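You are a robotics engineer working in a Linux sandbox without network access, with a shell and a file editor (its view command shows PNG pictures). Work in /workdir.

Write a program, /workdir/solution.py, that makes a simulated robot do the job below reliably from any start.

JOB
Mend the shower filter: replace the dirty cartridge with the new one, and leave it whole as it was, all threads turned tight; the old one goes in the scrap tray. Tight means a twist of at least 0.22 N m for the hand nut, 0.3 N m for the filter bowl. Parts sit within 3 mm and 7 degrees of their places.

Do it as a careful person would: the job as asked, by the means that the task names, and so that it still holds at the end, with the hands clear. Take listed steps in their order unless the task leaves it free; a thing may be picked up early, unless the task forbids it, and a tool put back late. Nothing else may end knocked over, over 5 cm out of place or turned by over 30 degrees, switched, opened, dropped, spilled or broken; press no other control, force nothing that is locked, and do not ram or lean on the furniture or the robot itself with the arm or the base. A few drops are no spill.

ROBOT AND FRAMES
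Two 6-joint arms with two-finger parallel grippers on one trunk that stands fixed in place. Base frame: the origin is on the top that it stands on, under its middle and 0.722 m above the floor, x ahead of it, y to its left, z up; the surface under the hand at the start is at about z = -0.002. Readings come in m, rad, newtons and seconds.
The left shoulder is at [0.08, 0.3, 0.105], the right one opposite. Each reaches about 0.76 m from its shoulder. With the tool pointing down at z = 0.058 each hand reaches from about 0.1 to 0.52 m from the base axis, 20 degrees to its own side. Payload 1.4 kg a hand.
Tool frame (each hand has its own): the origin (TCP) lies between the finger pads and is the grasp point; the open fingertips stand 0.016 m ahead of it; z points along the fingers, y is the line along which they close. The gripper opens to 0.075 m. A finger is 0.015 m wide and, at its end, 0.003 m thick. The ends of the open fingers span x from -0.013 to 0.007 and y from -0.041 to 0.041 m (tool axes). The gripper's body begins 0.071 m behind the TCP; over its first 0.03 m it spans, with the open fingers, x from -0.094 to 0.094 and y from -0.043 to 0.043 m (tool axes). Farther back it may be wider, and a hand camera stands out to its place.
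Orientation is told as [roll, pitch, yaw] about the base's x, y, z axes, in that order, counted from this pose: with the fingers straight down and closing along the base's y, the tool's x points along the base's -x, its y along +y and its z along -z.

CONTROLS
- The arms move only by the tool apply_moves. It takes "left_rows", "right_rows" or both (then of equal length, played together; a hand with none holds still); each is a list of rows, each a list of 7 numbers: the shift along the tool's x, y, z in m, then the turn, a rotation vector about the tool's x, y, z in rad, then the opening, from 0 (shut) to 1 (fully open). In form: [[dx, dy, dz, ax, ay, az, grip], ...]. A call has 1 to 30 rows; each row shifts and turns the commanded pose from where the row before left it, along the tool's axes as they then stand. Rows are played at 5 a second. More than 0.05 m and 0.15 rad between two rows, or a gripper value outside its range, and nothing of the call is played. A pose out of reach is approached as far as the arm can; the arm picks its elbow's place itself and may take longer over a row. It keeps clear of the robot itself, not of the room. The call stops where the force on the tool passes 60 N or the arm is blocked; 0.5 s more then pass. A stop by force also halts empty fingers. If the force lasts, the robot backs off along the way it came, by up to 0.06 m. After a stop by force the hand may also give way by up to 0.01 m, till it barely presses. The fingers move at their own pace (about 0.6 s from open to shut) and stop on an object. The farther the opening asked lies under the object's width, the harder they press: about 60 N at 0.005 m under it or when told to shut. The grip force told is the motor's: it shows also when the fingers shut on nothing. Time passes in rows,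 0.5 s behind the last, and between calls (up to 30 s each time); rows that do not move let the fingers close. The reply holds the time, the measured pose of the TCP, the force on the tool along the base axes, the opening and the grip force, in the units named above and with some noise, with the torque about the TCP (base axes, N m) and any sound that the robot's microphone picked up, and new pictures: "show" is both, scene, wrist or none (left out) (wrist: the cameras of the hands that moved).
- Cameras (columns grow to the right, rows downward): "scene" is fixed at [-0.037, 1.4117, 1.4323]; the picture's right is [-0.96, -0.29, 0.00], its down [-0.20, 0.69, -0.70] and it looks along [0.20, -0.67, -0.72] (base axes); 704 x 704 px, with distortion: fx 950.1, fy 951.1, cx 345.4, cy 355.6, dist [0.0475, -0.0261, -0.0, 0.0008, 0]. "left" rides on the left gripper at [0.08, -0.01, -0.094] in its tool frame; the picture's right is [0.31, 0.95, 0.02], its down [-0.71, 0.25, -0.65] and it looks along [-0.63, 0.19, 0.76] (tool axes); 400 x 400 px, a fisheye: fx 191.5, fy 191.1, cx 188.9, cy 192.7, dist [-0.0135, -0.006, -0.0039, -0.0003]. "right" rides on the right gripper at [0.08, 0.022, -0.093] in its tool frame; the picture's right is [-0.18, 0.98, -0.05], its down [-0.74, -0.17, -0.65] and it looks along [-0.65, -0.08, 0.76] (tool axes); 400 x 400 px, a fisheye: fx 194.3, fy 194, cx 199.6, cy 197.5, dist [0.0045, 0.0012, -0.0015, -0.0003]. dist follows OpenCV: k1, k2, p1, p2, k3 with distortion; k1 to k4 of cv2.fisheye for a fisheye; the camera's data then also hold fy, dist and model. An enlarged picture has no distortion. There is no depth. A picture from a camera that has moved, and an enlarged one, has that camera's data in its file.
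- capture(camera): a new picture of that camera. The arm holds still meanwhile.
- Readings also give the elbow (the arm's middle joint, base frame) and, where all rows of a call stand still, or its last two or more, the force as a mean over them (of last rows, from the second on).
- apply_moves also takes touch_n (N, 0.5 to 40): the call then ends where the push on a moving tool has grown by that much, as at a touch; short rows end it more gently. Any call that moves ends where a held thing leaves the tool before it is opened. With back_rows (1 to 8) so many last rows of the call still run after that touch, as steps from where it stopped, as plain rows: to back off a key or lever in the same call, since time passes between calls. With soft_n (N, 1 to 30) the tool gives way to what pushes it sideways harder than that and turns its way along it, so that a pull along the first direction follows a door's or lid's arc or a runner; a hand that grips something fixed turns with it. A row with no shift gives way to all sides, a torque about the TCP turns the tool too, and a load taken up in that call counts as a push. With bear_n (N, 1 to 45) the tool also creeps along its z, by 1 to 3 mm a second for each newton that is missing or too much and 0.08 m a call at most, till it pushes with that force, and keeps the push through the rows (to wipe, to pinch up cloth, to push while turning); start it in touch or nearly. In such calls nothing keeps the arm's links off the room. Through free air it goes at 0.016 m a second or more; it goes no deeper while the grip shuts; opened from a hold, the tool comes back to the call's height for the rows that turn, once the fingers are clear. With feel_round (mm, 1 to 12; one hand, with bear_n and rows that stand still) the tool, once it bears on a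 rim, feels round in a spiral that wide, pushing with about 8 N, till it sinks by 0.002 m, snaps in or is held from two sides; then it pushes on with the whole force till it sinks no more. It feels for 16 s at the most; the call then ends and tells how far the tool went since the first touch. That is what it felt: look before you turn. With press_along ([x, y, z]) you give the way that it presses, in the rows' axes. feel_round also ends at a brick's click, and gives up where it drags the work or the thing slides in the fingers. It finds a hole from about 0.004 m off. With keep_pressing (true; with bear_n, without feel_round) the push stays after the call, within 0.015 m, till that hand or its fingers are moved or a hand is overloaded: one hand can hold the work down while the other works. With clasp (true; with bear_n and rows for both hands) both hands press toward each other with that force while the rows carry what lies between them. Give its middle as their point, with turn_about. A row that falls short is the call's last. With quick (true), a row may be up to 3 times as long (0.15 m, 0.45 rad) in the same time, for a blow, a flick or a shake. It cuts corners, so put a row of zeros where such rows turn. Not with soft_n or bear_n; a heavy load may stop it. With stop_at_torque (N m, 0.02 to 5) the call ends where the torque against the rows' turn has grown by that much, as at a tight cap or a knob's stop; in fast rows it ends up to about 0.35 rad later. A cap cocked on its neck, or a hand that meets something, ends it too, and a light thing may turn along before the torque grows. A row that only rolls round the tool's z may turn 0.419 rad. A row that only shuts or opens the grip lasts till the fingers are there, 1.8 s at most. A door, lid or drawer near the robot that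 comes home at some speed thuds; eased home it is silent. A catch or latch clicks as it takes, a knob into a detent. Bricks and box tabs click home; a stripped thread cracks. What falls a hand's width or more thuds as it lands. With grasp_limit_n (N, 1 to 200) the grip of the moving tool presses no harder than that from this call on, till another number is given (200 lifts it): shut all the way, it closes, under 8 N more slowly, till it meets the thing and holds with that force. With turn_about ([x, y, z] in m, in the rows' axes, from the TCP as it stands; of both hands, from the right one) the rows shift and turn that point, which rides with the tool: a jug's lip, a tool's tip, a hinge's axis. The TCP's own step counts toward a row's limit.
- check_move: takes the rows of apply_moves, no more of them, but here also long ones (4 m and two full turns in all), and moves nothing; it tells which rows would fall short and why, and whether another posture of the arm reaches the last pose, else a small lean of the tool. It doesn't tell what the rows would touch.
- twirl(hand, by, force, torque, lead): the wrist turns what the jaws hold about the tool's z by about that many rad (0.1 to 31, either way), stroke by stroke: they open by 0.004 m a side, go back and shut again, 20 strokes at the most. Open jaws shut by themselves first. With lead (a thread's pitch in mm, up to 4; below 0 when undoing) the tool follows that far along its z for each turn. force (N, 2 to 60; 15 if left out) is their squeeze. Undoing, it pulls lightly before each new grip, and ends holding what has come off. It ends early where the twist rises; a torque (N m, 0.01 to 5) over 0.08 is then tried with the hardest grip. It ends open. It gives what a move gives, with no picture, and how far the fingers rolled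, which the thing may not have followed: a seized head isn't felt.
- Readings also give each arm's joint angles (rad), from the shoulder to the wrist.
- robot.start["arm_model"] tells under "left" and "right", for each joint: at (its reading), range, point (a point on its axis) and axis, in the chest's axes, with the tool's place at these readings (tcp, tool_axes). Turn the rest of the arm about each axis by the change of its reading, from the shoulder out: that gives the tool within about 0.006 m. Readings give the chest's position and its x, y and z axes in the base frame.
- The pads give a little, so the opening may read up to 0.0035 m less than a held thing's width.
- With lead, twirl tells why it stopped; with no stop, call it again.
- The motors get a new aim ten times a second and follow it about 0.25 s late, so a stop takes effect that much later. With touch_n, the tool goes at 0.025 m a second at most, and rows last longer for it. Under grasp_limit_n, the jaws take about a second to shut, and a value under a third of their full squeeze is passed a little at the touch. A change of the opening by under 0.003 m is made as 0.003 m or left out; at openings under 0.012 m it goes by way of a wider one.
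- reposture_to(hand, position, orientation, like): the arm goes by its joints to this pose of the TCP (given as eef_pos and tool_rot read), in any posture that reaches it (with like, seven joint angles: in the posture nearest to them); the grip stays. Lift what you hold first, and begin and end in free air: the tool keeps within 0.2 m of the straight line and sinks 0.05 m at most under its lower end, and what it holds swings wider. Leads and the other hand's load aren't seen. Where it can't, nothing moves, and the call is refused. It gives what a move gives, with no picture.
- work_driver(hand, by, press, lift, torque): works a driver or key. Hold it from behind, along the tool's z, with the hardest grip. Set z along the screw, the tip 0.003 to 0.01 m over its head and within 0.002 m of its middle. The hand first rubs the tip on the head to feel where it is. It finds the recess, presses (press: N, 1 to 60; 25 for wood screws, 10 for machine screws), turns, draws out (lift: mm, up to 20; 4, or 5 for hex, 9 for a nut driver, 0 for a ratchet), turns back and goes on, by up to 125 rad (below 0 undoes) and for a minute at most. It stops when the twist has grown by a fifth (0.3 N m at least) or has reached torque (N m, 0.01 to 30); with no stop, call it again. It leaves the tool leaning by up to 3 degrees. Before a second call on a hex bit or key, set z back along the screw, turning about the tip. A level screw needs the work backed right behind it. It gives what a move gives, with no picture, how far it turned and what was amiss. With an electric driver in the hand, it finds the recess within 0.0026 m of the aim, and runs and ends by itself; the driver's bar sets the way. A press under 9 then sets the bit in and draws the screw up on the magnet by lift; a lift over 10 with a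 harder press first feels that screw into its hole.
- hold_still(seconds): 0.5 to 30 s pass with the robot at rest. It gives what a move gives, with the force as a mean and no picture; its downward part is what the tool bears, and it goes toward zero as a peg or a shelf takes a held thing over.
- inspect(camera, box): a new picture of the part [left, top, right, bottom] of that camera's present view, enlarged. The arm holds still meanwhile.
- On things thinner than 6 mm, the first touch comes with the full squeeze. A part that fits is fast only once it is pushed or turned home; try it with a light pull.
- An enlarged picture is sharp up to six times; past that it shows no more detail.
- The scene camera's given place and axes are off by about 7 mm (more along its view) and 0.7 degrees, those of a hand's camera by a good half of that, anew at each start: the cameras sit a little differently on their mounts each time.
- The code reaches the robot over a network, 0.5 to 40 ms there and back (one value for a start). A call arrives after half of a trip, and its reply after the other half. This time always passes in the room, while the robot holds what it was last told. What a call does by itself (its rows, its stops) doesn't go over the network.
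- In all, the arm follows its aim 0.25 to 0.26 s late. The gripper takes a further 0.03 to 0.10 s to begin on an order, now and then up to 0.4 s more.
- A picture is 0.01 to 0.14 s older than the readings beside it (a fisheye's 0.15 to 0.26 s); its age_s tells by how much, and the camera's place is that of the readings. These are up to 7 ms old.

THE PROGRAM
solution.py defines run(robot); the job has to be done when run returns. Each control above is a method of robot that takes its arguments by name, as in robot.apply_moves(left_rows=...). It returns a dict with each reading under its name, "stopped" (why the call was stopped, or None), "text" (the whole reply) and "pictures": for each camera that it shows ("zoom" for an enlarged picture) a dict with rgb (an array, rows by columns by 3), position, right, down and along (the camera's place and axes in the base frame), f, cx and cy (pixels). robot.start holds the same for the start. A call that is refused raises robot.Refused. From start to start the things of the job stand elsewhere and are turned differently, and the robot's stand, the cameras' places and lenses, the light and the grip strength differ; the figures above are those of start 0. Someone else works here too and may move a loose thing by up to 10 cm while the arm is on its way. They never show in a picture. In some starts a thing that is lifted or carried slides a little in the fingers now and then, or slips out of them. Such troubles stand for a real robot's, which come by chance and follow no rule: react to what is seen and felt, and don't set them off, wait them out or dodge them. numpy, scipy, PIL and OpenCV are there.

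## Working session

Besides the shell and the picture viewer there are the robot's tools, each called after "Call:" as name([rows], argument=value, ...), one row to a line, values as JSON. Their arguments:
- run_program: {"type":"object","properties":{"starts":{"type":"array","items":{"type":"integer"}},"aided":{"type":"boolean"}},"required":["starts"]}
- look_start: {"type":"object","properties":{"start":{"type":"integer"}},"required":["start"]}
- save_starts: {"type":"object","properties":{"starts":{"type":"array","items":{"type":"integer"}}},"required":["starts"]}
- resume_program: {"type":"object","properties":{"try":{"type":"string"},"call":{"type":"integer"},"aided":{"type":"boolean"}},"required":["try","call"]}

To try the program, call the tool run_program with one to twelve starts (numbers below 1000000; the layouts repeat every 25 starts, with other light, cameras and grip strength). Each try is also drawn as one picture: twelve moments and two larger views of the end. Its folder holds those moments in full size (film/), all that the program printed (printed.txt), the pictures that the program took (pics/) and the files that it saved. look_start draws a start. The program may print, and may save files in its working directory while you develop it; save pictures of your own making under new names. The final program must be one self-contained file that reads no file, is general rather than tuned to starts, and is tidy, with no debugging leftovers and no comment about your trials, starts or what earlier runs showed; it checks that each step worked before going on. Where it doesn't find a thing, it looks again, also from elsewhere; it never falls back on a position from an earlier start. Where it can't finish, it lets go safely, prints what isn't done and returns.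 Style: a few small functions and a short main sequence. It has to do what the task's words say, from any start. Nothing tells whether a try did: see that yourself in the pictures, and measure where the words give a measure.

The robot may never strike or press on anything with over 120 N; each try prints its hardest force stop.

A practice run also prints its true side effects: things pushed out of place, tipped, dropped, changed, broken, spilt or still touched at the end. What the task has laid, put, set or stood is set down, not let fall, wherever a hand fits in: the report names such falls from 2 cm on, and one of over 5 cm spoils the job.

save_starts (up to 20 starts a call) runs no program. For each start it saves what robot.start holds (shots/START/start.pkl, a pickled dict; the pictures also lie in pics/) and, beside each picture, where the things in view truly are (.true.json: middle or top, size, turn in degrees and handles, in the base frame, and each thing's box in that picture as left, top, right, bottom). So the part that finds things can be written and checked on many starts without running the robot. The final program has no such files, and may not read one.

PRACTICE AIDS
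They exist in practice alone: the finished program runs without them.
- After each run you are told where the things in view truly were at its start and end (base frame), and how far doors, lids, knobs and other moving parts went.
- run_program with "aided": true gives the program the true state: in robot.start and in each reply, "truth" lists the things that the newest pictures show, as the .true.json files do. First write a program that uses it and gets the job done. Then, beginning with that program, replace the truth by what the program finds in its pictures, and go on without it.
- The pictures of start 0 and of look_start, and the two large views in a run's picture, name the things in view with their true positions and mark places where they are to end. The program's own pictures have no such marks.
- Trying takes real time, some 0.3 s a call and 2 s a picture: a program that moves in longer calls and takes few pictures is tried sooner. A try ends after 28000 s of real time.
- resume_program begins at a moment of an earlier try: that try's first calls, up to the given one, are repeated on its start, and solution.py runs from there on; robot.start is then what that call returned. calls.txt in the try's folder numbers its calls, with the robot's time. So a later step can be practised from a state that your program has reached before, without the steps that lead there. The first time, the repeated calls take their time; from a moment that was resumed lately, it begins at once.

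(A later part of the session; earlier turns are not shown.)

```bash
cd /workdir; sed -n 1,520p solution.py
```

```text
"""Replace the dirty cartridge of the shower filter.

The arms first calibrate themselves from their hand cameras. The parts are then found by
fitting their outlines to pictures, taken off the rod, and put back round the new cartridge.
Lengths are in metres, angles in radians, and poses are 4 x 4 matrices in the base frame.
"""
import contextlib
import itertools
from dataclasses import dataclass, replace

import cv2
import numpy as np
from numpy.linalg import inv, norm
from scipy.ndimage import binary_fill_holes, binary_opening, gaussian_filter, label, maximum_filter
from scipy.spatial.transform import Rotation

UP = np.array([0.0, 0.0, 1.0])
FINGERS_DOWN = np.diag([-1.0, 1.0, -1.0])
PINCH = np.array([-0.001, 0.0, 0.011])  # where the pads hold a part, in the tool's frame


class Failed(Exception):
    """A step could not be done."""


class FellShort(Failed):
    """An arm ended a move early, at the end of its reach or to keep clear of the robot itself."""


# ---------------------------------------------------------------- geometry

def turn(vector):
    return cv2.Rodrigues(np.asarray(vector, float))[0]


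def frame(position=(0, 0, 0), axes=np.eye(3)):
    pose = np.eye(4)
    pose[:3, :3], pose[:3, 3] = axes, position
    return pose


def moved(pose, shift=(0, 0, 0), spin=(0, 0, 0)):
    """The pose shifted, and turned about its own origin, along the base axes."""
    return frame(pose[:3, 3] + shift, turn(spin) @ pose[:3, :3])


def gap(start, end):
    """The shift and spin, as six numbers, that take one pose to another."""
    spin = cv2.Rodrigues(end[:3, :3] @ start[:3, :3].T)[0].ravel()
    return np.r_[end[:3, 3] - start[:3, 3], spin]


def apply(pose, points):
    return np.asarray(points) @ pose[:3, :3].T + pose[:3, 3]


def unit(vectors):
    return vectors / (norm(vectors, axis=-1, keepdims=True) + 1e-12)


def squared_up(columns):
    return Rotation.from_matrix(np.transpose(columns)).as_matrix()


def bearing(vector):
    return np.arctan2(vector[1], vector[0])


def heading(angle):
    return np.array([np.cos(angle), np.sin(angle), 0.0])


def apart(first, second):
    """The distance between points as seen from above."""
    return norm((first - second)[..., :2], axis=-1)


def at_height(point, height):
    return np.r_[point[:2], height]


# ---------------------------------------------------------------- cameras

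class View:
    """A picture with the lens and pose of the camera that took it."""

    def __init__(self, picture):
        self.rgb = picture["rgb"]
        self.focal = np.array([picture["f"], picture.get("fy", picture["f"])])
        self.centre = np.array([picture["cx"], picture["cy"]]) - 0.5
        self.fisheye = picture.get("model") == "fisheye"
        self.bulge = np.r_[1.0, picture.get("dist", [])[:4 if self.fisheye else 2]][::-1]
        axes = squared_up([picture[name] for name in ("right", "down", "along")])
        self.pose = frame(picture["position"], axes)
        self.shades = cv2.GaussianBlur(self.rgb / np.float32(255), (0, 0), 0.6)
        self.tool = self.opening = None

    def pixels(self, points):
        local = apply(inv(self.pose), points)
        off_axis = norm(local[..., :2], axis=-1, keepdims=True) + 1e-12
        angle = np.minimum(np.arctan2(off_axis, local[..., 2:]), 1.5)
        radius = angle if self.fisheye else np.tan(np.minimum(angle, 1.1))
        radius = radius * np.polyval(self.bulge, radius ** 2)
        return self.centre + self.focal * local[..., :2] * radius / off_axis

    def rays(self, pixels):
        """Unit directions in the camera's own axes."""
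        flat = (np.asarray(pixels) - self.centre) / self.focal
        radius = seen = norm(flat, axis=-1, keepdims=True)
        for _ in range(6):
            radius = seen / np.polyval(self.bulge, radius ** 2)
        angle = radius if self.fisheye else np.arctan(radius)
        return np.concatenate([unit(flat) * np.sin(angle), np.cos(angle)], axis=-1)

    def shows(self, pixels):
        side = len(self.rgb)
        inside = (np.abs(pixels - (side - 1) / 2) < side / 2 - 2).all(axis=-1)
        return inside & (norm(pixels - self.centre, axis=-1) < side / 2) if self.fisheye else inside

    def hides(self, points, load=0.0):
        """Which of the points lie behind the hand's own fingers, or behind a load of that radius."""
        if self.tool is None:
            return np.zeros(len(points), bool)
        eye, points = apply(inv(self.tool), self.pose[:3, 3]), apply(inv(self.tool), points)
        depth = np.minimum(np.arange(0.07, 0.16, 0.004)[:, None], norm(points - eye, axis=1))
        x, y, z = (eye + unit(points - eye) * depth[..., None]).T
        back, beside = 0.018 - z, np.abs(y) - self.opening / 2
        finger = (back > 0) & (x < 0.009) & (x > -0.008 - 0.7 * back)
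        finger &= (beside > -0.002) & (beside < 0.007 + 0.45 * back)
        return (finger | (norm([x, y, back], axis=0) < load)).any(axis=1)

    def box(self, points, margin):
        """The square of the picture that shows the points with a margin round them."""
        side, pixels = len(self.rgb), self.pixels(points)
        margin *= self.focal[0] / norm(points.mean(axis=0) - self.pose[:3, 3])
        half = np.clip(np.ptp(pixels, axis=0).max() / 2 + margin, side / 14, side / 3.5)
        middle = np.clip((pixels.min(axis=0) + pixels.max(axis=0)) / 2, half, side - half)
        return [int(edge) for edge in (*(middle - half), *(middle + half))]


# ---------------------------------------------------------------- arms

class Arm:
    """One arm, moved in true poses: the errors of its readings and its friction are made up for."""

    LONGEST_ROW = (0.049, 0.149)
    TRAIL = np.array([4, 8, 9, 7, 5, 5]) * 1e-3     # how far a moving joint trails its command
    STIFFNESS = np.array([80, 80, 80, 10, 10, 10])  # N m for each radian between command and joint
    PLAY = np.array([3, 0, 0, 0, 1.3, 0.6]) * 1e-3  # half the free play that gravity leaves
    # The errors: 6 joint zeros, 6 sags per metre of lever, the camera's shift and spin, the base's shift.
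    USUAL_ERRORS = np.r_[[0] * 6, 0, 14, 10, 8, 60, 0, [0] * 9] * 1e-3
    ERROR_SIZES = np.r_[15, 15, 15, 50, 50, 50, 0, 5, 5, 8, 15, 0, [0.4] * 3, [5] * 3, [10] * 3] * 1e-3

    def __init__(self, robot, side):
        self.robot, self.side = robot, side
        model, chest = robot.start["arm_model"][side], np.array(robot.start["chest position"])
        real = np.ptp(model["range"], axis=1) > 0
        self.zero, self.limits = np.array(model["at"])[real], np.array(model["range"])[real].T
        self.axes = unit(np.array(model["axis"])[real])
        self.pivots = np.array(model["point"])[real] + chest
        self.zero_pose = frame(model["tcp"] + chest, squared_up(model["tool_axes"]))
        self.base = self.pivots[0] * [1, 1, 0]
        self.errors, self.slack, self.motors = self.USUAL_ERRORS, np.zeros(6), self.zero
        self.grip, self.views, self.held, self.grasp = 1.0, [], None, None
        self.note(robot.start)
        self.command, self.aim, self.lead = self.read_pose, self.pose, np.zeros(6)
        self.lens = View(robot.start["pictures"][side])
        self.mount = inv(self.read_pose) @ self.lens.pose

    def chain(self, joints):
        """The tool's pose at these joint angles, and its Jacobian."""
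        link, axes, pivots = np.eye(4), [], []
        for axis, pivot, angle in zip(self.axes, self.pivots, joints - self.zero):
            axes.append(link[:3, :3] @ axis)
            pivots.append(apply(link, pivot))
            spin = turn(axis * angle)
            link = link @ frame(pivot - spin @ pivot, spin)
        tool = link @ self.zero_pose
        return tool, np.c_[np.cross(axes, tool[:3, 3] - pivots), axes].T

    def joints_for(self, pose, guess=None):
        joints = self.motors if guess is None else guess
        for _ in range(40):
            tool, jacobian = self.chain(joints)
            miss = gap(tool, pose)
            if norm(miss) < 2e-5:
                break
            step = np.linalg.solve(jacobian.T @ jacobian + 1e-5 * np.eye(6), jacobian.T @ miss)
            joints = np.clip(joints + step / max(1, 3 * np.abs(step).max()), *self.limits)
        return joints

    def misreading(self, motors):
        """How far the joints stand from their readings, play apart."""
        return self.errors[:6] - self.errors[6:12] * self.chain(motors)[1][2]

    def true_pose(self, motors, slack=0.0):
        return frame(self.errors[18:]) @ self.chain(motors + self.misreading(motors) - slack)[0]

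    def camera_mount(self):
        return frame(self.errors[12:15], turn(self.errors[15:18])) @ self.mount

    def note(self, reply, way=()):
        """Take in a reply; way holds the motor angles that were aimed at on the way there."""
        self.reply = reply
        axes = Rotation.from_euler("xyz", self.reading("tool_rot")).as_matrix() @ FINGERS_DOWN
        self.read_pose = frame(self.reading("eef_pos"), axes)
        now = self.joints_for(self.read_pose, way[-1] if len(way) else None)
        last_run = now - self.motors
        for motors in way:
            last_run = np.where(np.abs(now - motors) > 0.03, now - motors, last_run)
        self.motors, self.slack = now, np.clip(self.slack + last_run, -self.PLAY, self.PLAY)
        self.pose = self.true_pose(self.motors, self.slack)
        if self.held:
            self.held.pose = self.pose @ self.grasp

    def reading(self, name):
        return np.array(self.reply[f"{self.side}_{name}"])

    def motors_for(self, pose, guess=None):
        joints = self.joints_for(moved(pose, -self.errors[18:]), guess)
        return joints - self.misreading(joints - self.errors[:6])

    def reaches(self, pose):
        motors = self.motors_for(pose, self.zero)
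        spare = min((motors - self.limits[0]).min(), (self.limits[1] - motors).min())
        return spare > 0.03 and norm(gap(self.true_pose(motors), pose)) < 1e-3

    def stance(self, point, lean, swing=0.0):
        """A pose with level jaws at the point, the fingers leaning away from the arm, then swung about z."""
        facing = bearing(point - self.base) + swing
        return frame(point, turn(UP * facing) @ turn([0, -lean, 0]) @ FINGERS_DOWN) @ frame(-PINCH)

    @property
    def swing(self):
        outward = turn(UP * bearing(apply(self.aim, PINCH) - self.base))
        return bearing(np.cross(self.aim[:3, 1], UP) @ outward)

    def raised(self, pose, rise):
        """The pose raised, and leaning outward as little as the wrist needs there."""
        across = heading(bearing(pose[:3, 3] - self.base) - np.pi / 2)
        for lean in np.arange(0, 1.3, 0.1):
            if self.reaches(moved(pose, UP * rise, across * lean)):
                return moved(pose, UP * rise, across * lean)
        raise Failed(f"the {self.side} arm does not reach there")

    def arc(self, start, end):
        """Poses from start to end, as the joints would go by themselves."""
        first, last = self.motors_for(start, self.zero), self.motors_for(end, self.zero)
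        count = int(max(np.abs(last - first).max() / 0.09, norm(gap(start, end)[:3]) / 0.025)) + 2
        return [self.true_pose(motors) for motors in np.linspace(first, last, count)]

    def play(self, commands, way=(), **options):
        """Send commanded poses as rows, rounded as the robot rounds them; tells if a torque ended it."""
        for first in range(0, len(commands), 30):
            rows, sent = [], self.command
            for command in commands[first:first + 30]:
                step = gap(sent, command).reshape(2, 3) @ sent[:3, :3]
                shift, spin = (step / max(1, *(norm(step, axis=1) / self.LONGEST_ROW))).round(4)
                sent = sent @ frame(shift, turn(spin))
                rows.append([*shift.tolist(), *spin.tolist(), self.grip])
            try:
                reply = self.robot.apply_moves(**{f"{self.side}_rows": rows}, **options)
            except self.robot.Refused as refusal:
                raise Failed(f"a move of the {self.side} arm was refused") from refusal
            self.note(reply, way[first:first + 30])
            self.command, stopped = sent, reply["stopped"]
            if stopped or "out of reach" in reply["text"]:
                self.command, self.aim, self.lead = self.read_pose, self.pose, np.zeros(6)
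                if not stopped:
                    raise FellShort(f"the {self.side} arm did not get to where it was sent")
                if "torque" not in stopped:
                    raise Failed(f"the {self.side} arm was {stopped.split(';')[0]}")
                return True
        return False

    def anchor(self):
        """In free air, give the robot the commanded pose outright, so that both count from there."""
        angles = Rotation.from_matrix(self.command[:3, :3] @ FINGERS_DOWN).as_euler("xyz")
        with contextlib.suppress(self.robot.Refused):
            self.note(self.robot.reposture_to(hand=self.side, position=self.command[:3, 3].tolist(),
                                              orientation=angles.tolist(), like=self.reading("joint angles").tolist()))

    def command_for(self, motors, press=0.0):
        """Each joint's command leads by what the joint trails, and by what it yields to press and load."""
        load = self.held.weight if self.held else 0.0
        return self.chain(motors + self.lead + (load - press) * self.chain(motors)[1][2] / self.STIFFNESS)[0]

    def excess_load(self):
        """The newtons that are not allowed for, as told by how far the arm hangs below its aim."""
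        return (self.aim[2, 3] - self.pose[2, 3]) / (self.chain(self.motors)[1][2] ** 2 / self.STIFFNESS).sum()

    def move(self, *poses, speed=0.15, press=0.0, rest=0, **options):
        """Go through the poses in straight lines, pressing down with so many newtons."""
        way, commands, most = [self.motors_for(self.aim)], [], self.TRAIL + self.PLAY
        for pose in poses:
            shift, spin = gap(self.aim, pose).reshape(2, 3)
            count = int(max(norm(shift) * 5 / speed, norm(spin) / 0.11)) + 1
            for share in np.arange(1, count + 1) / count:
                way.append(self.motors_for(moved(self.aim, share * shift, share * spin), way[-1]))
                self.lead = np.clip(self.lead + 4 * (way[-1] - way[-2]),
                                    np.minimum(-most, 0.8 * self.lead), np.maximum(most, 0.8 * self.lead))
                commands.append(self.command_for(way[-1], press))
            self.aim = pose
        return self.play(commands + commands[-1:] * rest, way[1:], **options)

    def settle(self, within=0.001, point=PINCH, tries=5):
        """In free air, correct the command till a point of the tool is where it is aimed."""
        wanted = self.motors_for(self.aim)
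        for _ in range(tries):
            if norm((apply(self.aim, point) - apply(self.pose, point)) * [1, 1, 0.6]) < within:
                return True
            short = wanted + self.slack - self.motors
            ahead = np.sign(short)
            least = np.where(np.abs(short) > 0.0015, 0.5 * self.TRAIL + self.PLAY, -np.inf)
            self.lead = ahead * np.clip(ahead * self.lead + 0.6 * np.abs(short), least, 5 * self.TRAIL)
            self.play([self.command_for(wanted)])
        return False

    def jaws(self, width, force=200):
        """Open or shut the fingers; tells the opening that they come to."""
        self.grip = float(min(width / 0.075, 1))
        self.play([self.command], grasp_limit_n=force)
        return self.reading("gripper_width")

    def look(self, at=None, margin=0.008):
        """The hand camera's whole view, or an enlargement of one thing."""
        camera = self.pose @ self.camera_mount()
        if at is None:
            view = View(self.robot.capture(camera=self.side)["pictures"][self.side])
        else:
            self.lens.pose = camera
            box = self.lens.box(at.outline(camera[:3, 3])[0], margin)
            view = View(self.robot.inspect(camera=self.side, box=box)["pictures"]["zoom"])
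        view.pose, view.motors, view.slack = camera, self.motors, self.slack
        view.tool, view.opening = self.pose, self.reading("gripper_width")
        return view


# ---------------------------------------------------------------- fitting outlines

@dataclass(eq=False)
class Thing:
    """A thing made of drums (radius, bottom, top) and of chains of straight edges."""
    name: str
    drums: tuple = ()
    bore: float = 0.0
    colour: tuple = ()
    chains: tuple = ()
    level: float = 0.0    # the height of its place above the filter's seat
    pinch: float = 0.009  # how far below its top it is held
    weight: float = 0.2   # N
    pitch: float = 0.0    # of its thread
    twist: float = 0.0    # the reading in N m, friction included, at which it is surely tight
    pose: np.ndarray = None
    scale: float = 1.0

    @property
    def height(self):
        return self.scale * self.drums[-1][2] if self.drums else 0.0

    @property
    def radius(self):
        return self.scale * (max(self.drums)[0] if self.drums else np.abs(self.chains).max())

    @property
    def width(self):
        """Its thickness where it is held."""
        return 2 * self.scale * self.drums[-1][0]

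    @property
    def tilt(self):
        """The spin that takes upright to its axis."""
        return unit(np.cross(UP, self.pose[:3, 2])) * np.arccos(np.clip(self.pose[2, 2], -1, 1))

    def at(self, share, beyond=0.0):
        """The point of its axis at this share of its height, and so far beyond."""
        return apply(self.pose, UP * (self.height * share + beyond))

    def placed(self, middle, axes=np.eye(3)):
        """A copy of it with its middle there."""
        return replace(self, pose=frame(middle, axes) @ frame(-UP * self.height / 2))

    def outline(self, eye):
        """Points and tangents of the edges that are seen from eye."""
        eye = apply(inv(self.pose), eye) / self.scale
        points, tangents = [], []
        for chain in map(np.array, self.chains):
            for start, end in zip(chain, chain[1:]):
                count = min(int(norm(end - start) / 0.002) + 2, 25)
                points += list(np.linspace(start, end, count + 2)[1:-1])
                tangents += [unit(end - start)] * count
        out = np.array([heading(angle) for angle in np.arange(0, 2 * np.pi, 0.14)])
        if self.bore:
            for level in (0, self.drums[-1][2]):
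                points += list(self.bore * out[::2] + UP * level)
                tangents += list(np.cross(UP, out[::2]))
        for radius, bottom, top in self.drums:
            near = out @ eye > radius
            for level, seen in ((bottom, near | (eye[2] < bottom)), (top, near | (eye[2] > top))):
                points += list(radius * out[seen] + UP * level)
                tangents += list(np.cross(UP, out[seen]))
            aside = np.arccos(min(radius / norm(eye[:2]), 1))
            for side, level in itertools.product((-aside, aside), np.arange(bottom + 0.002, top, 0.003)):
                points.append(radius * heading(bearing(eye) + side) + UP * level)
                tangents.append(UP)
        points, tangents = np.array(points), np.array(tangents)
        sight = points + unit(eye - points) * np.arange(0.001, 0.08, 0.002)[:, None, None]
        hidden = np.zeros(len(points), bool)
        for radius, bottom, top in self.drums:
            between = (sight[..., 2] > bottom) & (sight[..., 2] < top)
            hidden |= (between & (norm(sight[..., :2], axis=-1) < radius - 2e-4)).any(axis=0)
        return apply(self.pose, points[~hidden] * self.scale), tangents[~hidden] @ self.pose[:3, :3].T


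def sample(image, pixels):
    return cv2.remap(image, pixels.astype(np.float32), None, cv2.INTER_LINEAR, borderMode=cv2.BORDER_REPLICATE)


def nearby_edges(thing, view, reach):
    """For each point of the outline: how far across it the picture's best edges lie, how clear
    they are, how it moves across with the thing's shift, spin and scale, and a pixel's size."""
    eye = view.pose[:3, 3]
    points, tangents = thing.outline(eye)
    across = unit(np.cross(points - eye, tangents))
    grain = np.maximum(norm(points - eye, axis=1) / view.focal[0], 2e-4)
    offsets = np.linspace(-1, 1, 81) * np.maximum(reach, 3 * grain)[:, None]
    line = points[:, None] + offsets[..., None] * across[:, None]
    pixels = view.pixels(line)
    along = unit(view.pixels(line + 1e-4 * tangents[:, None]) - pixels)
    right, down = ((sample(view.shades, pixels + step) - sample(view.shades, pixels - step)) / 2 for step in np.eye(2))
    crossing = norm(right * along[..., 1:] - down * along[..., :1], axis=-1)
    askew = norm(right * along[..., :1] + down * along[..., 1:], axis=-1)
    before, here, after = crossing[:, :-2], crossing[:, 1:-1], crossing[:, 2:]
    clear = (crossing ** 2 / (crossing ** 2 + 6 * askew ** 2 + 0.016 ** 2))[:, 1:-1]
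    clear *= (here > before) & (here >= after)
    places = offsets[:, 1:-1] + offsets[:, 41:42] * (after - before) / (4 * here - 2 * before - 2 * after + 1e-9)
    best = np.arange(len(points))[:, None], np.argsort(-clear, axis=1)[:, :4]
    lever = points - thing.at(0.5)
    slopes = np.c_[across, np.cross(lever, across), (lever * across).sum(axis=1)]
    seen = view.shows(pixels[:, 40]) & ~view.hides(points)
    return places[best][seen], clear[best][seen], slopes[seen], grain[seen]


def fit(thing, views, shift=0.003, spin=(0.03, 0.03, 0), growth=0.0):
    """Move the thing's outline onto the edges in the views; tells the share of it that is found.

    shift, spin and growth tell how unsure its pose and its scale are beforehand."""
    doubt = np.r_[np.ones(3) * shift, spin, growth]
    middle, scale = frame(thing.at(0.5), thing.pose[:3, :3]), thing.scale
    chance, change = np.random.default_rng(0), np.zeros(7)
    for reach, count in ((2.5 * np.max(shift) + 0.002, 60), (0.003, 1), (0.002, 1)):
        found = [nearby_edges(thing, view, reach) for view in views]
        places, clear, slopes, grain = (np.concatenate(column) for column in zip(*found))
        slopes, points = slopes * doubt, np.arange(len(grain))
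        steps = chance.normal(size=(count, 7)) * np.linspace(0, 1.3, count)[:, None]
        for width in np.geomspace(reach / 4, 0.0004, 12):
            allowed = np.maximum(width, 0.8 * grain)
            misses = (places - (steps @ slopes.T)[..., None]) / allowed[:, None]
            agrees = clear / (1 + misses ** 2)
            edge = agrees.argmax(axis=2)
            weights = agrees.max(axis=2) ** 2 / (3 * allowed) ** 2
            weighted = slopes.T * weights[:, None]
            pull = weighted @ places[points, edge][..., None] - change[:, None]
            steps = np.linalg.solve(weighted @ slopes + np.eye(7), pull)[..., 0]
        support = agrees.max(axis=2).sum(axis=1)
        change += steps[(support - ((change + steps) ** 2).sum(axis=1)).argmax()]
        thing.scale = scale * (1 + change[6] * growth)
        thing.pose = moved(middle, *(change * doubt)[:6].reshape(2, 3)) @ frame(-UP * thing.height / 2)
    return support.max() / (len(grain) + 10)


# ---------------------------------------------------------------- self-calibration

# The edges of an open finger that stand against the background, in the tool's frame, in mm.
FINGER = [[(6.2, 37.5, 12.6), (6.2, 39.75, 12.6), (6.2, 44.5, -13.8), (7, 60.05, -53)],
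          [(-10.9, 37.5, 8), (-48.4, 37.5, -45)]]


def find_mount(arm):
    """Correct the camera's place on the hand by where it sees the open fingers."""
    chains = [np.array(chain) * [1, side, 1] / 1000 for chain in FINGER for side in (1, -1)]
    fingers = Thing("fingers", pose=frame(), chains=chains)
    for view in arm.views:
        view.pose, view.tool = arm.mount, None
    fit(fingers, arm.views, shift=0.004, spin=(0.005, 0.005, 0.005))
    arm.mount = inv(fingers.pose) @ arm.mount


def shared_sights(views):
    """Features seen in two views, as the two views' numbers and the ray in each."""
    sift = cv2.SIFT_create(contrastThreshold=0.02, enable_precise_upscale=True)
    found = [sift.detectAndCompute(cv2.cvtColor(v.rgb, cv2.COLOR_RGB2GRAY), None) for v in views]
    spots = [np.array([key.pt for key in keys]) for keys, _ in found]
    marks = [np.sqrt(mark / mark.sum(axis=1, keepdims=True)) for _, mark in found]
    sights = []
    for i, j in itertools.combinations(range(len(views)), 2):
        unlike = 1 - marks[i] @ marks[j].T
        best, second = np.partition(unlike, 1, axis=1)[:, :2].T
        here, there = spots[i], spots[j][unlike.argmin(axis=1)]
        good = (best < 0.45 * second) & (norm(here - there, axis=1) > 4)
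        good &= views[i].shows(here) & views[j].shows(there)
        sights.append((np.full(good.sum(), i), np.full(good.sum(), j),
                       views[i].rays(here[good]), views[j].rays(there[good])))
    return [np.concatenate(column) for column in zip(*sights)]


def calibrate(arms):
    """Find the arms' errors that make the rays to each shared feature meet; tells if they do."""
    first, second, first_rays, second_rays = shared_sights([view for arm in arms for view in arm.views])

    def misses(scaled):
        for arm, share in zip(arms, np.split(scaled, len(arms))):
            arm.errors = arm.USUAL_ERRORS + share * arm.ERROR_SIZES
            for view in arm.views:
                view.tool = arm.true_pose(view.motors, view.slack)
                view.pose = view.tool @ arm.camera_mount()
        poses = np.array([view.pose for arm in arms for view in arm.views])
        baseline = unit(poses[first, :3, 3] - poses[second, :3, 3])
        a = np.cross(baseline, np.einsum("nij,nj->ni", poses[first, :3, :3], first_rays))
        b = np.cross(baseline, np.einsum("nij,nj->ni", poses[second, :3, :3], second_rays))
```

```bash
cd /workdir; sed -n 520,900p solution.py
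```

```text
        b = np.cross(baseline, np.einsum("nij,nj->ni", poses[second, :3, :3], second_rays))
        return (np.cross(a, b) * baseline).sum(axis=1) / norm(np.c_[a, b], axis=1)

    nudges = np.eye(len(arms) * len(Arm.ERROR_SIZES))
    scaled = np.zeros(len(nudges))
    for tolerance in np.r_[np.geomspace(0.05, 0.003, 8), [0.003] * 4]:
        miss = misses(scaled)
        slope = np.array([misses(scaled + 1e-3 * nudge) - miss for nudge in nudges]) * 1e3
        weighted = slope / (1 + (miss / tolerance) ** 2) ** 2 / 0.005 ** 2
        scaled -= np.linalg.solve(weighted @ slope.T + nudges, weighted @ miss + scaled)
    miss = misses(scaled)
    for arm in arms:
        arm.aim = arm.pose = arm.true_pose(arm.motors, arm.slack)
    return np.median(np.abs(miss)) < 0.004


# Bearing toward the other arm, reach, height, lean, swing and roll of the views from above the work.
SURVEY = [(-0.35, 0.24, 0.22, 0.50, 0.0, 0), (-0.45, 0.25, 0.23, 0.70, 0.8, 0), (-0.10, 0.38, 0.33, 1.15, 0.4, 0),
          (0.00, 0.18, 0.21, 0.40, 0.0, 0), (0.10, 0.26, 0.23, 0.80, 0.9, 0), (0.30, 0.23, 0.29, 1.00, 0.0, 0),
          (0.40, 0.26, 0.23, 0.75, -0.8, 0), (0.55, 0.39, 0.31, 1.10, -0.3, 0), (0.60, 0.20, 0.21, 0.45, 0.4, 0),
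          (0.80, 0.32, 0.22, 0.55, 0.1, 0), (0.85, 0.26, 0.23, 0.80, -0.9, 0), (0.90, 0.28, 0.22, 0.40, 0, -1.5),
          (0.40, 0.24, 0.22, 0.40, 0, -1.5), (-0.10, 0.24, 0.22, 0.40, 0, -1.5), (-0.60, 0.24, 0.22, 0.40, 0, -0.6),
          (-0.70, 0.24, 0.22, 0.40, 0, 1.5), (-0.10, 0.24, 0.22, 0.40, 0, 1.5), (0.45, 0.28, 0.22, 0.40, 0, 1.5)]


def survey(bench, arm):
    """Rise, and take pictures of the work from all round."""
    inward, views = -np.sign(arm.base[1]), []
    make_way(bench, arm)
    arm.move(arm.raised(arm.aim, max(0.23 - arm.aim[2, 3], 0)))
    arm.anchor()
    for toward, reach, height, lean, swing, roll in SURVEY:
        spot = arm.base + heading(inward * toward) * reach + UP * height
        pose = arm.stance(spot, lean, inward * swing) @ frame(axes=turn(-UP * inward * roll))
        arm.move(*([pose] if views else arm.arc(arm.aim, pose)), rest=2)
        views.append(arm.look())
    return views


def wake(bench):
    """Calibrate the arms on their first pictures and on a survey each."""
    for arm in bench.arms:
        arm.views = [arm.look()]
    for _ in range(2):
        for arm in bench.arms:
            arm.views += survey(bench, arm)
            find_mount(arm)
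        if calibrate(bench.arms):
            return
    raise Failed("the hand cameras' pictures do not agree with each other")


# ---------------------------------------------------------------- the bench

WOOD, BLUE = (205, 180, 150), (75, 115, 180)
CARTRIDGE = [(0.0215, 0, 0.036)]
BOWL = [(0.033, 0, 0.010), (0.0318, 0.0928, 0.094), (0.0166, 0.099, 0.1143)]
CRADLE_BLOCK = np.array([(22, 39), (39, 39), (39, 22), (46, 22), (46, 46), (22, 46), (22, 39)]) / 1000
MAT_TO_CRADLE = np.array([0, -0.195, 0])
ROD_END = [(0.0036, 0.072, 0.082), (0.0026, 0.082, 0.083)]
SEAT = 0.032    # the height of the cartridge's seat above the board
COLLAR = 0.009  # the height of the bowl's thread above that seat
REACH = 0.46    # how far from its base an arm works with the fingers down
# Points on the outside of an open hand, in the tool's frame: rings round body and wrist, then fingers and camera.
HAND = np.array([radius * heading(angle) + (x, 0, z) for angle in np.arange(0, 6.2, 0.39)
                 for radius, x, z in [(0.05, 0, -0.071), (0.095, 0, -0.071),
                                      (0.05, -0.044, -0.13), (0.06, -0.05, -0.17), (0.06, -0.044, -0.24)]]
                + [(x, side * y, z) for side in (1, -1)
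                   for x, y, z in [(0, 0.02, 0.016), (0, 0.041, 0.016), (0, 0.047, -0.015), (0, 0.061, -0.05),
                                   (-0.05, 0.05, -0.045), (0.105, 0.025, -0.095)]])


def rectangle(across, along, level=0.0):
    return [(x * across / 2, y * along / 2, level) for x, y in ((1, 1), (1, -1), (-1, -1), (-1, 1), (1, 1))]


class Bench:
    """The two arms and the things of the job, at their usual sizes till they have been seen."""

    def __init__(self, robot):
        self.arms = [Arm(robot, "right"), Arm(robot, "left")]
        self.worker = None
        self.bowl = Thing("filter bowl", BOWL, colour=BLUE, pinch=0.005, weight=1.8, pitch=0.002, twist=0.6)
        self.nut = Thing("hand nut", [(0.0131, 0, 0.011)], 0.0036, (190, 50, 35),
                         level=0.075, pinch=0.003, pitch=0.00125, twist=0.5)
        self.block = Thing("carbon block", [(0.0212, 0, 0.005), (0.0212, 0.005, 0.025), (0.0212, 0.025, 0.03)],
                           0.0045, (75, 75, 80), level=0.045)
        self.spacer = Thing("spacer disc", [(0.0235, 0, 0.009)], 0.0045, BLUE, level=0.036, pinch=0.0015)
        self.dirty = Thing("dirty cartridge", CARTRIDGE, 0.0045, (165, 105, 50))
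        self.new = Thing("new cartridge", CARTRIDGE, 0.0045, (235, 230, 228))
        self.head = Thing("filter head", [(0.0336, -0.016, 0), (0.028, 0, COLLAR), (0.0035, COLLAR, 0.072), *ROD_END])
        self.filter = Thing("filter", [(radius, low + SEAT, high + SEAT) for radius, low, high in BOWL], colour=BLUE,
                            chains=[rectangle(0.0728, 0.0728, 0.0155)], pinch=0.005, weight=9)
        self.cradle = Thing("cradle", chains=[[(*corner, 0.0065) for corner in CRADLE_BLOCK * sides]
                                              for sides in itertools.product((1, -1), repeat=2)])
        self.tray = Thing("scrap tray", [(0.06, 0, 0.022)], colour=(170, 60, 55))
        self.mat = Thing("mat", colour=(160, 185, 170), chains=[rectangle(0.183, 0.1935)])
        self.parts = [self.bowl, self.nut, self.block, self.spacer, self.dirty, self.new]

    @property
    def top(self):
        """The height of the board."""
        return self.mat.pose[2, 3]

    def off_board(self, points):
        """How far the points lie outside the board, or outside the arms' common ground till that is known."""
        if self.mat.pose is None:
            return (np.abs(points[..., :2] - (0.3, 0)) - (0.1, 0.45)).max(axis=-1)
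        local = apply(inv(self.mat.pose), points)[..., :2] / self.mat.scale
        return (np.abs(local - (0, -0.27)) - (0.113, 0.387)).max(axis=-1)

    def off_leaflet(self, points):
        """How far the points keep from the leaflet, which leans on its stand behind the mat."""
        if self.mat.pose is None:
            return np.ones(points.shape[:-1])
        across, along, height = np.moveaxis(apply(inv(self.mat.pose), points), -1, 0)
        return np.max([0.15 + height / 2 - across, -0.13 - along, height - 0.27], axis=0)

    def standing(self, but=None):
        """The things whose places are known."""
        things = (*self.parts, self.head, self.filter, self.tray)
        return [thing for thing in things if thing.pose is not None and thing is not but]

    def home(self, part):
        """The pose of the part's place in the filter."""
        return self.head.pose @ frame(UP * part.level * self.head.scale)

    def on_rod(self, part):
        return self.head.pose is not None and norm(apply(inv(self.head.pose), part.at(0.5))[:2]) < 0.008

    def clearance(self, points, things):
        """How far the points keep from the leaflet and from the things, each taken as an upright drum."""
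        least = self.off_leaflet(points).min()
        for thing in things:
            middle, lying = thing.at(0.5), norm(thing.pose[:2, 2])
            beside = apart(points, middle) - thing.radius - lying * thing.height / 3
            above = points[:, 2] - max(thing.at(0)[2], thing.at(1)[2]) - lying * thing.radius
            least = min(least, np.maximum(beside, above).min())
        return least

    def crowding(self, arm, pose):
        """By how much a hand at work lacks room beside other things, the table, the trunk and the upper arms."""
        points = apply(pose, HAND)
        others = [thing for thing in self.standing(arm.held) if apart(thing.at(0.8), apply(pose, PINCH)) > 0.025]
        room = (self.clearance(points, others), points[HAND[:, 2] < -0.06, 2].min() - self.top + 0.012,
                *(apart(points, post).min() - 0.07 for post in (0 * UP, *(each.base for each in self.arms))))
        return sum(max(0.02 - each, 0) for each in room)

    def free_spot(self, part, *arms, reach=REACH - 0.02):
        """A place on the board where these arms have room: best on the mat, or midway for a handover."""
        across, along = np.mgrid[-0.075:0.08:0.0075, -0.58:0.08:0.0075].reshape(2, -1)
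        spots = apply(self.mat.pose, np.c_[across, along, 0 * along] * self.mat.scale)
        on_mat = apply(self.mat.pose, (0.05, 0.07, 0) if part is self.bowl else (-0.06, -0.06, 0))
        cost = 0.05 * apart(spots, on_mat if len(set(arms)) == 1 else (0.25, 0, 0))
        for other in self.standing(part):
            room = 0.145 if self.bowl in (part, other) else {self.head: 0.13, self.tray: 0.12}.get(other, 0.08)
            cost += np.maximum(room - apart(spots, other.at(0.5)), 0)
        for arm in arms:
            cost += 3 * np.abs(apart(spots, arm.base) - np.clip(apart(spots, arm.base), 0.22, reach))
        return spots[cost.argmin()]


# ---------------------------------------------------------------- finding things

FOUND = 0.4  # the share of its outline that shows where a thing truly is
CELL = 0.004


def colour_map(bench, thing, height, views, least=2):
    """A grid at this height, and how like the thing's colour each cell is that at least so many views show."""
    x, y = np.mgrid[0.08:0.54:CELL, -0.64:0.64:CELL]
    points, total, count = np.dstack([x, y, 0 * x + height]), 0, 0
    for view in views:
        pixels = view.pixels(points)
        seen = view.shows(pixels) & (norm(points - view.pose[:3, 3], axis=-1) < 0.5)
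        seen[seen] = ~view.hides(points[seen], 0.032)
        total, count = total + seen[..., None] * np.log(sample(view.shades, pixels) + 0.08), count + seen
    shades, hue_first = total / np.maximum(count, 1)[..., None], np.eye(3) - 0.2
    shades = (shades - np.median(shades[(count >= least) & (bench.off_board(points) < 0)], axis=0)) @ hue_first
    wanted = np.log(np.add(thing.colour, 20) / np.add(WOOD, 20)) @ hue_first
    strong = np.interp(shades @ wanted / (wanted @ wanted), (0.2, 0.7), (0, 1))
    return points, (count >= least) * strong * np.interp(unit(shades) @ unit(wanted), (0.6, 0.9), (0, 1))


def likely_places(bench, thing, height):
    """Where the surveys show a patch of the thing's colour and size, the likeliest first."""
    score, size = 0, thing.radius / CELL
    for arm in bench.arms:
        points, like = colour_map(bench, thing, height, arm.views)
        score = np.maximum(score, gaussian_filter(like, 0.5 * size) - gaussian_filter(like, 1.6 * size))
    peaks = (score == maximum_filter(score, 13)) & (score > 0.08) & (bench.off_leaflet(points) > -0.01)
    score *= np.interp(bench.off_board(points), (0.02, 0.1), (1, 0.5))
    for other in bench.standing(thing):
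        score *= np.where(apart(points, other.at(0.5)) < other.radius, 0.5, 1)
    return points[peaks][np.argsort(-score[peaks])[:6]]


def guesses(bench, thing, height):
    """Copies of the thing where it was last seen or its colour shows, then where that shows in new pictures."""
    if thing.pose is None:
        yield from map(thing.placed, likely_places(bench, thing, height)[:2])
    else:
        yield replace(thing)
    for _ in range(2):
        for arm in bench.arms:
            arm.views = survey(bench, arm)
        yield from map(thing.placed, likely_places(bench, thing, height))


def best_fit(trials, views, shift, spin, growth=0.005):
    """Fit each of the trials; tells the share found of the best one, and that one."""
    shares = []
    for trial in trials:
        fit(trial, views, shift, spin, growth)
        shares.append(fit(trial, views, 0.002, np.minimum(spin, 0.05), growth))
    return max(shares), trials[np.argmax(shares)]


def look_round(bench, arm, thing, above=None, enlarged=True):
    """Pictures of the thing from three sides, with the fingers just over it or above that height."""
    away = thing.at(0.5) - arm.base
    over = arm.base + heading(bearing(away)) * max(norm(away[:2]), 0.21) + UP * ((above or thing.at(1)[2]) + 0.03)
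    views = []
    for swing in (0.9, -0.9, 0):
        with contextlib.suppress(FellShort):
            travel(bench, arm, arm.stance(over, 0.1, swing))
        views.append(arm.look(thing if enlarged else None, 0.016))
    return views


def arm_for(bench, point, wanted=None):
    """The wanted arm, or else the worker, if it reaches the point; otherwise the nearer arm."""
    wanted = wanted or bench.worker
    if wanted and apart(point, wanted.base) < REACH:
        return wanted
    return min(bench.arms, key=lambda arm: apart(point, arm.base))


def locate(bench, part, wanted=None):
    """Find how and where the part stands or lies; tells the arm that is over it."""
    tilts = [0 * UP] + [heading(0.57 * n) * np.pi / 2 for n in range(11)] + [heading(1.05 * n) * 0.4 for n in range(6)]
    for guess in guesses(bench, part, bench.top + min(part.height / 2, part.radius)):
        arm = arm_for(bench, guess.at(0.5), wanted)
        views = look_round(bench, arm, guess)
        share, best = best_fit([guess], views, 0.004, (0.04, 0.04, 0))
        for _ in range(3):
            if share < 1.4 * FOUND and not bench.on_rod(guess):
                trials = [best] + [part.placed(best.at(0.5), turn(tilt)) for tilt in tilts]
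                share, best = best_fit(trials, views, 0.008, (0.2, 0.2, 0.2))
        if share > 1.1 * FOUND:
            part.pose, part.scale = best.pose, best.scale
            return arm
    raise Failed(f"the {part.name} is not to be seen")


def find_filter(bench):
    """Find the closed filter, which tells the size of all its parts and the arm that works on it."""
    for guess in guesses(bench, bench.filter, 0.138):
        arm, best = arm_for(bench, guess.at(0.5)), guess.placed(at_height(guess.at(0.5), 0.082))
        for enlarged, shift in ((False, 0.008), (True, 0.003)):
            trials = [best.placed(best.at(0.5), turn(best.tilt) @ turn(UP * yaw)) for yaw in np.arange(-0.8, 0.8, 0.16)]
            views = look_round(bench, arm, best, enlarged=enlarged)
            share, best = best_fit(trials, views, shift, (0.05, 0.05, 0.08), 0.02)
        if share > FOUND:
            bench.worker, bench.filter.pose = arm, best.pose
            for thing in (bench.filter, bench.head, bench.cradle, bench.mat, *bench.parts):
                thing.scale = best.scale
            return
    raise Failed("the filter is not to be seen")


def find_mat(bench):
    """Find the mat, by its colour or beside the filter; it tells how the board lies."""
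    foot, mat = bench.filter.at(0), bench.mat
    for guess in guesses(bench, mat, foot[2]):
        trials = [mat.placed(middle, turn(UP * yaw)) for yaw in np.arange(-0.3, 0.31, 0.075)
                  for middle in (guess.at(0), foot - turn(UP * yaw) @ MAT_TO_CRADLE * mat.scale)]
        views = min(bench.arms, key=lambda arm: apart(guess.at(0), arm.base)).views
        best = best_fit(trials, views, (0.007, 0.007, 0.004), (0.01, 0.01, 0.04))[1]
        if best_fit([best], bench.worker.views + [bench.worker.look()], 0.004, (0.01, 0.01, 0.02))[0] > 1.1 * FOUND:
            mat.pose = best.pose
            return
    raise Failed("the mat is not to be seen")


def find_cradle(bench):
    """Measure the place of the cradle, of which the filter hides a good part."""
    cradle = bench.cradle
    cradle.pose = bench.mat.pose @ frame(MAT_TO_CRADLE * cradle.scale)
    views = look_round(bench, bench.worker, cradle, bench.filter.at(1)[2])
    trials = [replace(cradle, pose=cradle.pose @ frame((*shift, 0)))
              for shift in itertools.product((0, -0.007, 0.007), repeat=2)]
    share, best = best_fit(trials, views, (0.003, 0.003, 0.002), (0.005, 0.005, 0.02), 0)
    if share < FOUND / 2:
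        raise Failed("the cradle is not to be seen")
    cradle.pose = best.pose


def see_tray(bench, guess, views):
    """Take the tray's middle from the patch of its colour nearest to the guess; tells if there is one."""
    points, like = colour_map(bench, guess, bench.top + 0.012, views, 1)
    patches, count = label(binary_opening(binary_fill_holes(gaussian_filter(like, 1) > 0.4), iterations=3))
    for patch in sorted((points[patches == n + 1] for n in range(count)), key=lambda p: apart(p, guess.at(0)).mean()):
        middle, sides, _ = cv2.minAreaRect(np.float32(patch[:, :2]))
        if 0.07 < min(sides) and max(sides) < 0.15 and apart(at_height(middle, 0), guess.at(0)) < 0.13:
            bench.tray.pose = frame(at_height(middle, bench.top))
            return True
    return False


def find_tray(bench, wanted=None):
    for guess in guesses(bench, bench.tray, bench.top + 0.012):
        arm = arm_for(bench, guess.at(0), wanted)
        if see_tray(bench, guess, look_round(bench, arm, guess, 0.11, enlarged=False)):
            return
    raise Failed("the scrap tray is not to be seen")


def find_rod(bench, level):
    """Measure where the end of the rod is that stands out above this level."""
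    head = bench.head
    foot = max(level, 0.06)
    drums = [(radius, max(bottom - foot, 0), top - foot) for radius, bottom, top in head.drums if top > foot]
    rod = replace(head, name="rod", drums=drums, pose=head.pose @ frame(UP * foot * head.scale))
    if best_fit([rod], look_round(bench, bench.worker, rod), (0.003, 0.003, 0.0015), (0, 0, 0), 0)[0] < FOUND:
        raise Failed("the rod is not to be seen")
    head.pose = moved(head.pose, rod.at(1) - head.at(1))


# ---------------------------------------------------------------- carrying parts

def travel(bench, arm, goal):
    """Go to the goal or to just above it, no higher than is needed to clear everything."""
    make_way(bench, arm)
    arm.move(*way_over(bench, arm, goal), rest=2)
    arm.anchor()


def way_over(bench, arm, goal):
    bulk = HAND
    if arm.held:
        rim = [arm.held.radius * heading(angle) for angle in np.arange(0, 6.2, 0.52)]
        bulk = np.r_[HAND, apply(arm.grasp, rim)]
    for floor in np.arange(0.075, 0.2, 0.02):
        way = arm.arc(*[arm.raised(end, max(floor - apply(end, bulk)[:, 2].min(), 0)) for end in (arm.aim, goal)])
        if min(bench.clearance(apply(pose, bulk), bench.standing(arm.held)) for pose in way) > 0.018:
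            break
    return way


def make_way(bench, working=None):
    """Take all but the working arm to their rest, up and out at the side."""
    for arm in bench.arms:
        rest = arm.stance(arm.base + heading(1.1 * np.sign(arm.base[1])) * 0.27 + UP * 0.22, 0.4)
        if arm is not working and norm(gap(arm.aim, rest)) > 0.05:
            arm.move(*arm.arc(arm.raised(arm.aim, max(0.22 - arm.aim[2, 3], 0)), rest))


def presenting(bench, arm, grasp, *points):
    """The easiest poses that bring the foot of a part so grasped to the points, or None."""
    lean = np.clip(np.arctan2(-grasp[0, 2], -grasp[2, 2]), -0.7, 0.7)
    options = []
    for swing in np.arange(-1.6, 1.7, 0.4):
        poses = [arm.stance(point, lean, swing) for point in points]
        poses = [moved(pose, point - (pose @ grasp)[:3, 3]) for pose, point in zip(poses, points)]
        options.append((abs(swing) + 100 * bench.crowding(arm, poses[0]), poses))
    options.sort(key=lambda option: option[0])
    return next((poses for _, poses in options if all(map(arm.reaches, poses))), None)


def lift_for(bench, part):
    """How far the part has to go along its axis to be clear."""
    return bench.head.at(1, 0.02)[2] - part.at(0)[2] if bench.on_rod(part) else 0.03


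def best_grip(bench, arm, part, goals):
    """The easiest hold, if any, for lifting the part and standing it at the goals; either end may be its top."""
    options = []
    for axes in (part.pose[:3, :3], part.pose[:3, :3] @ FINGERS_DOWN)[:2 if part.bore else 1]:
        turned = part.placed(part.at(0.5), axes)
        point, tilt = turned.at(1, -part.pinch), turned.tilt * (norm(turned.tilt) > 0.07)
```

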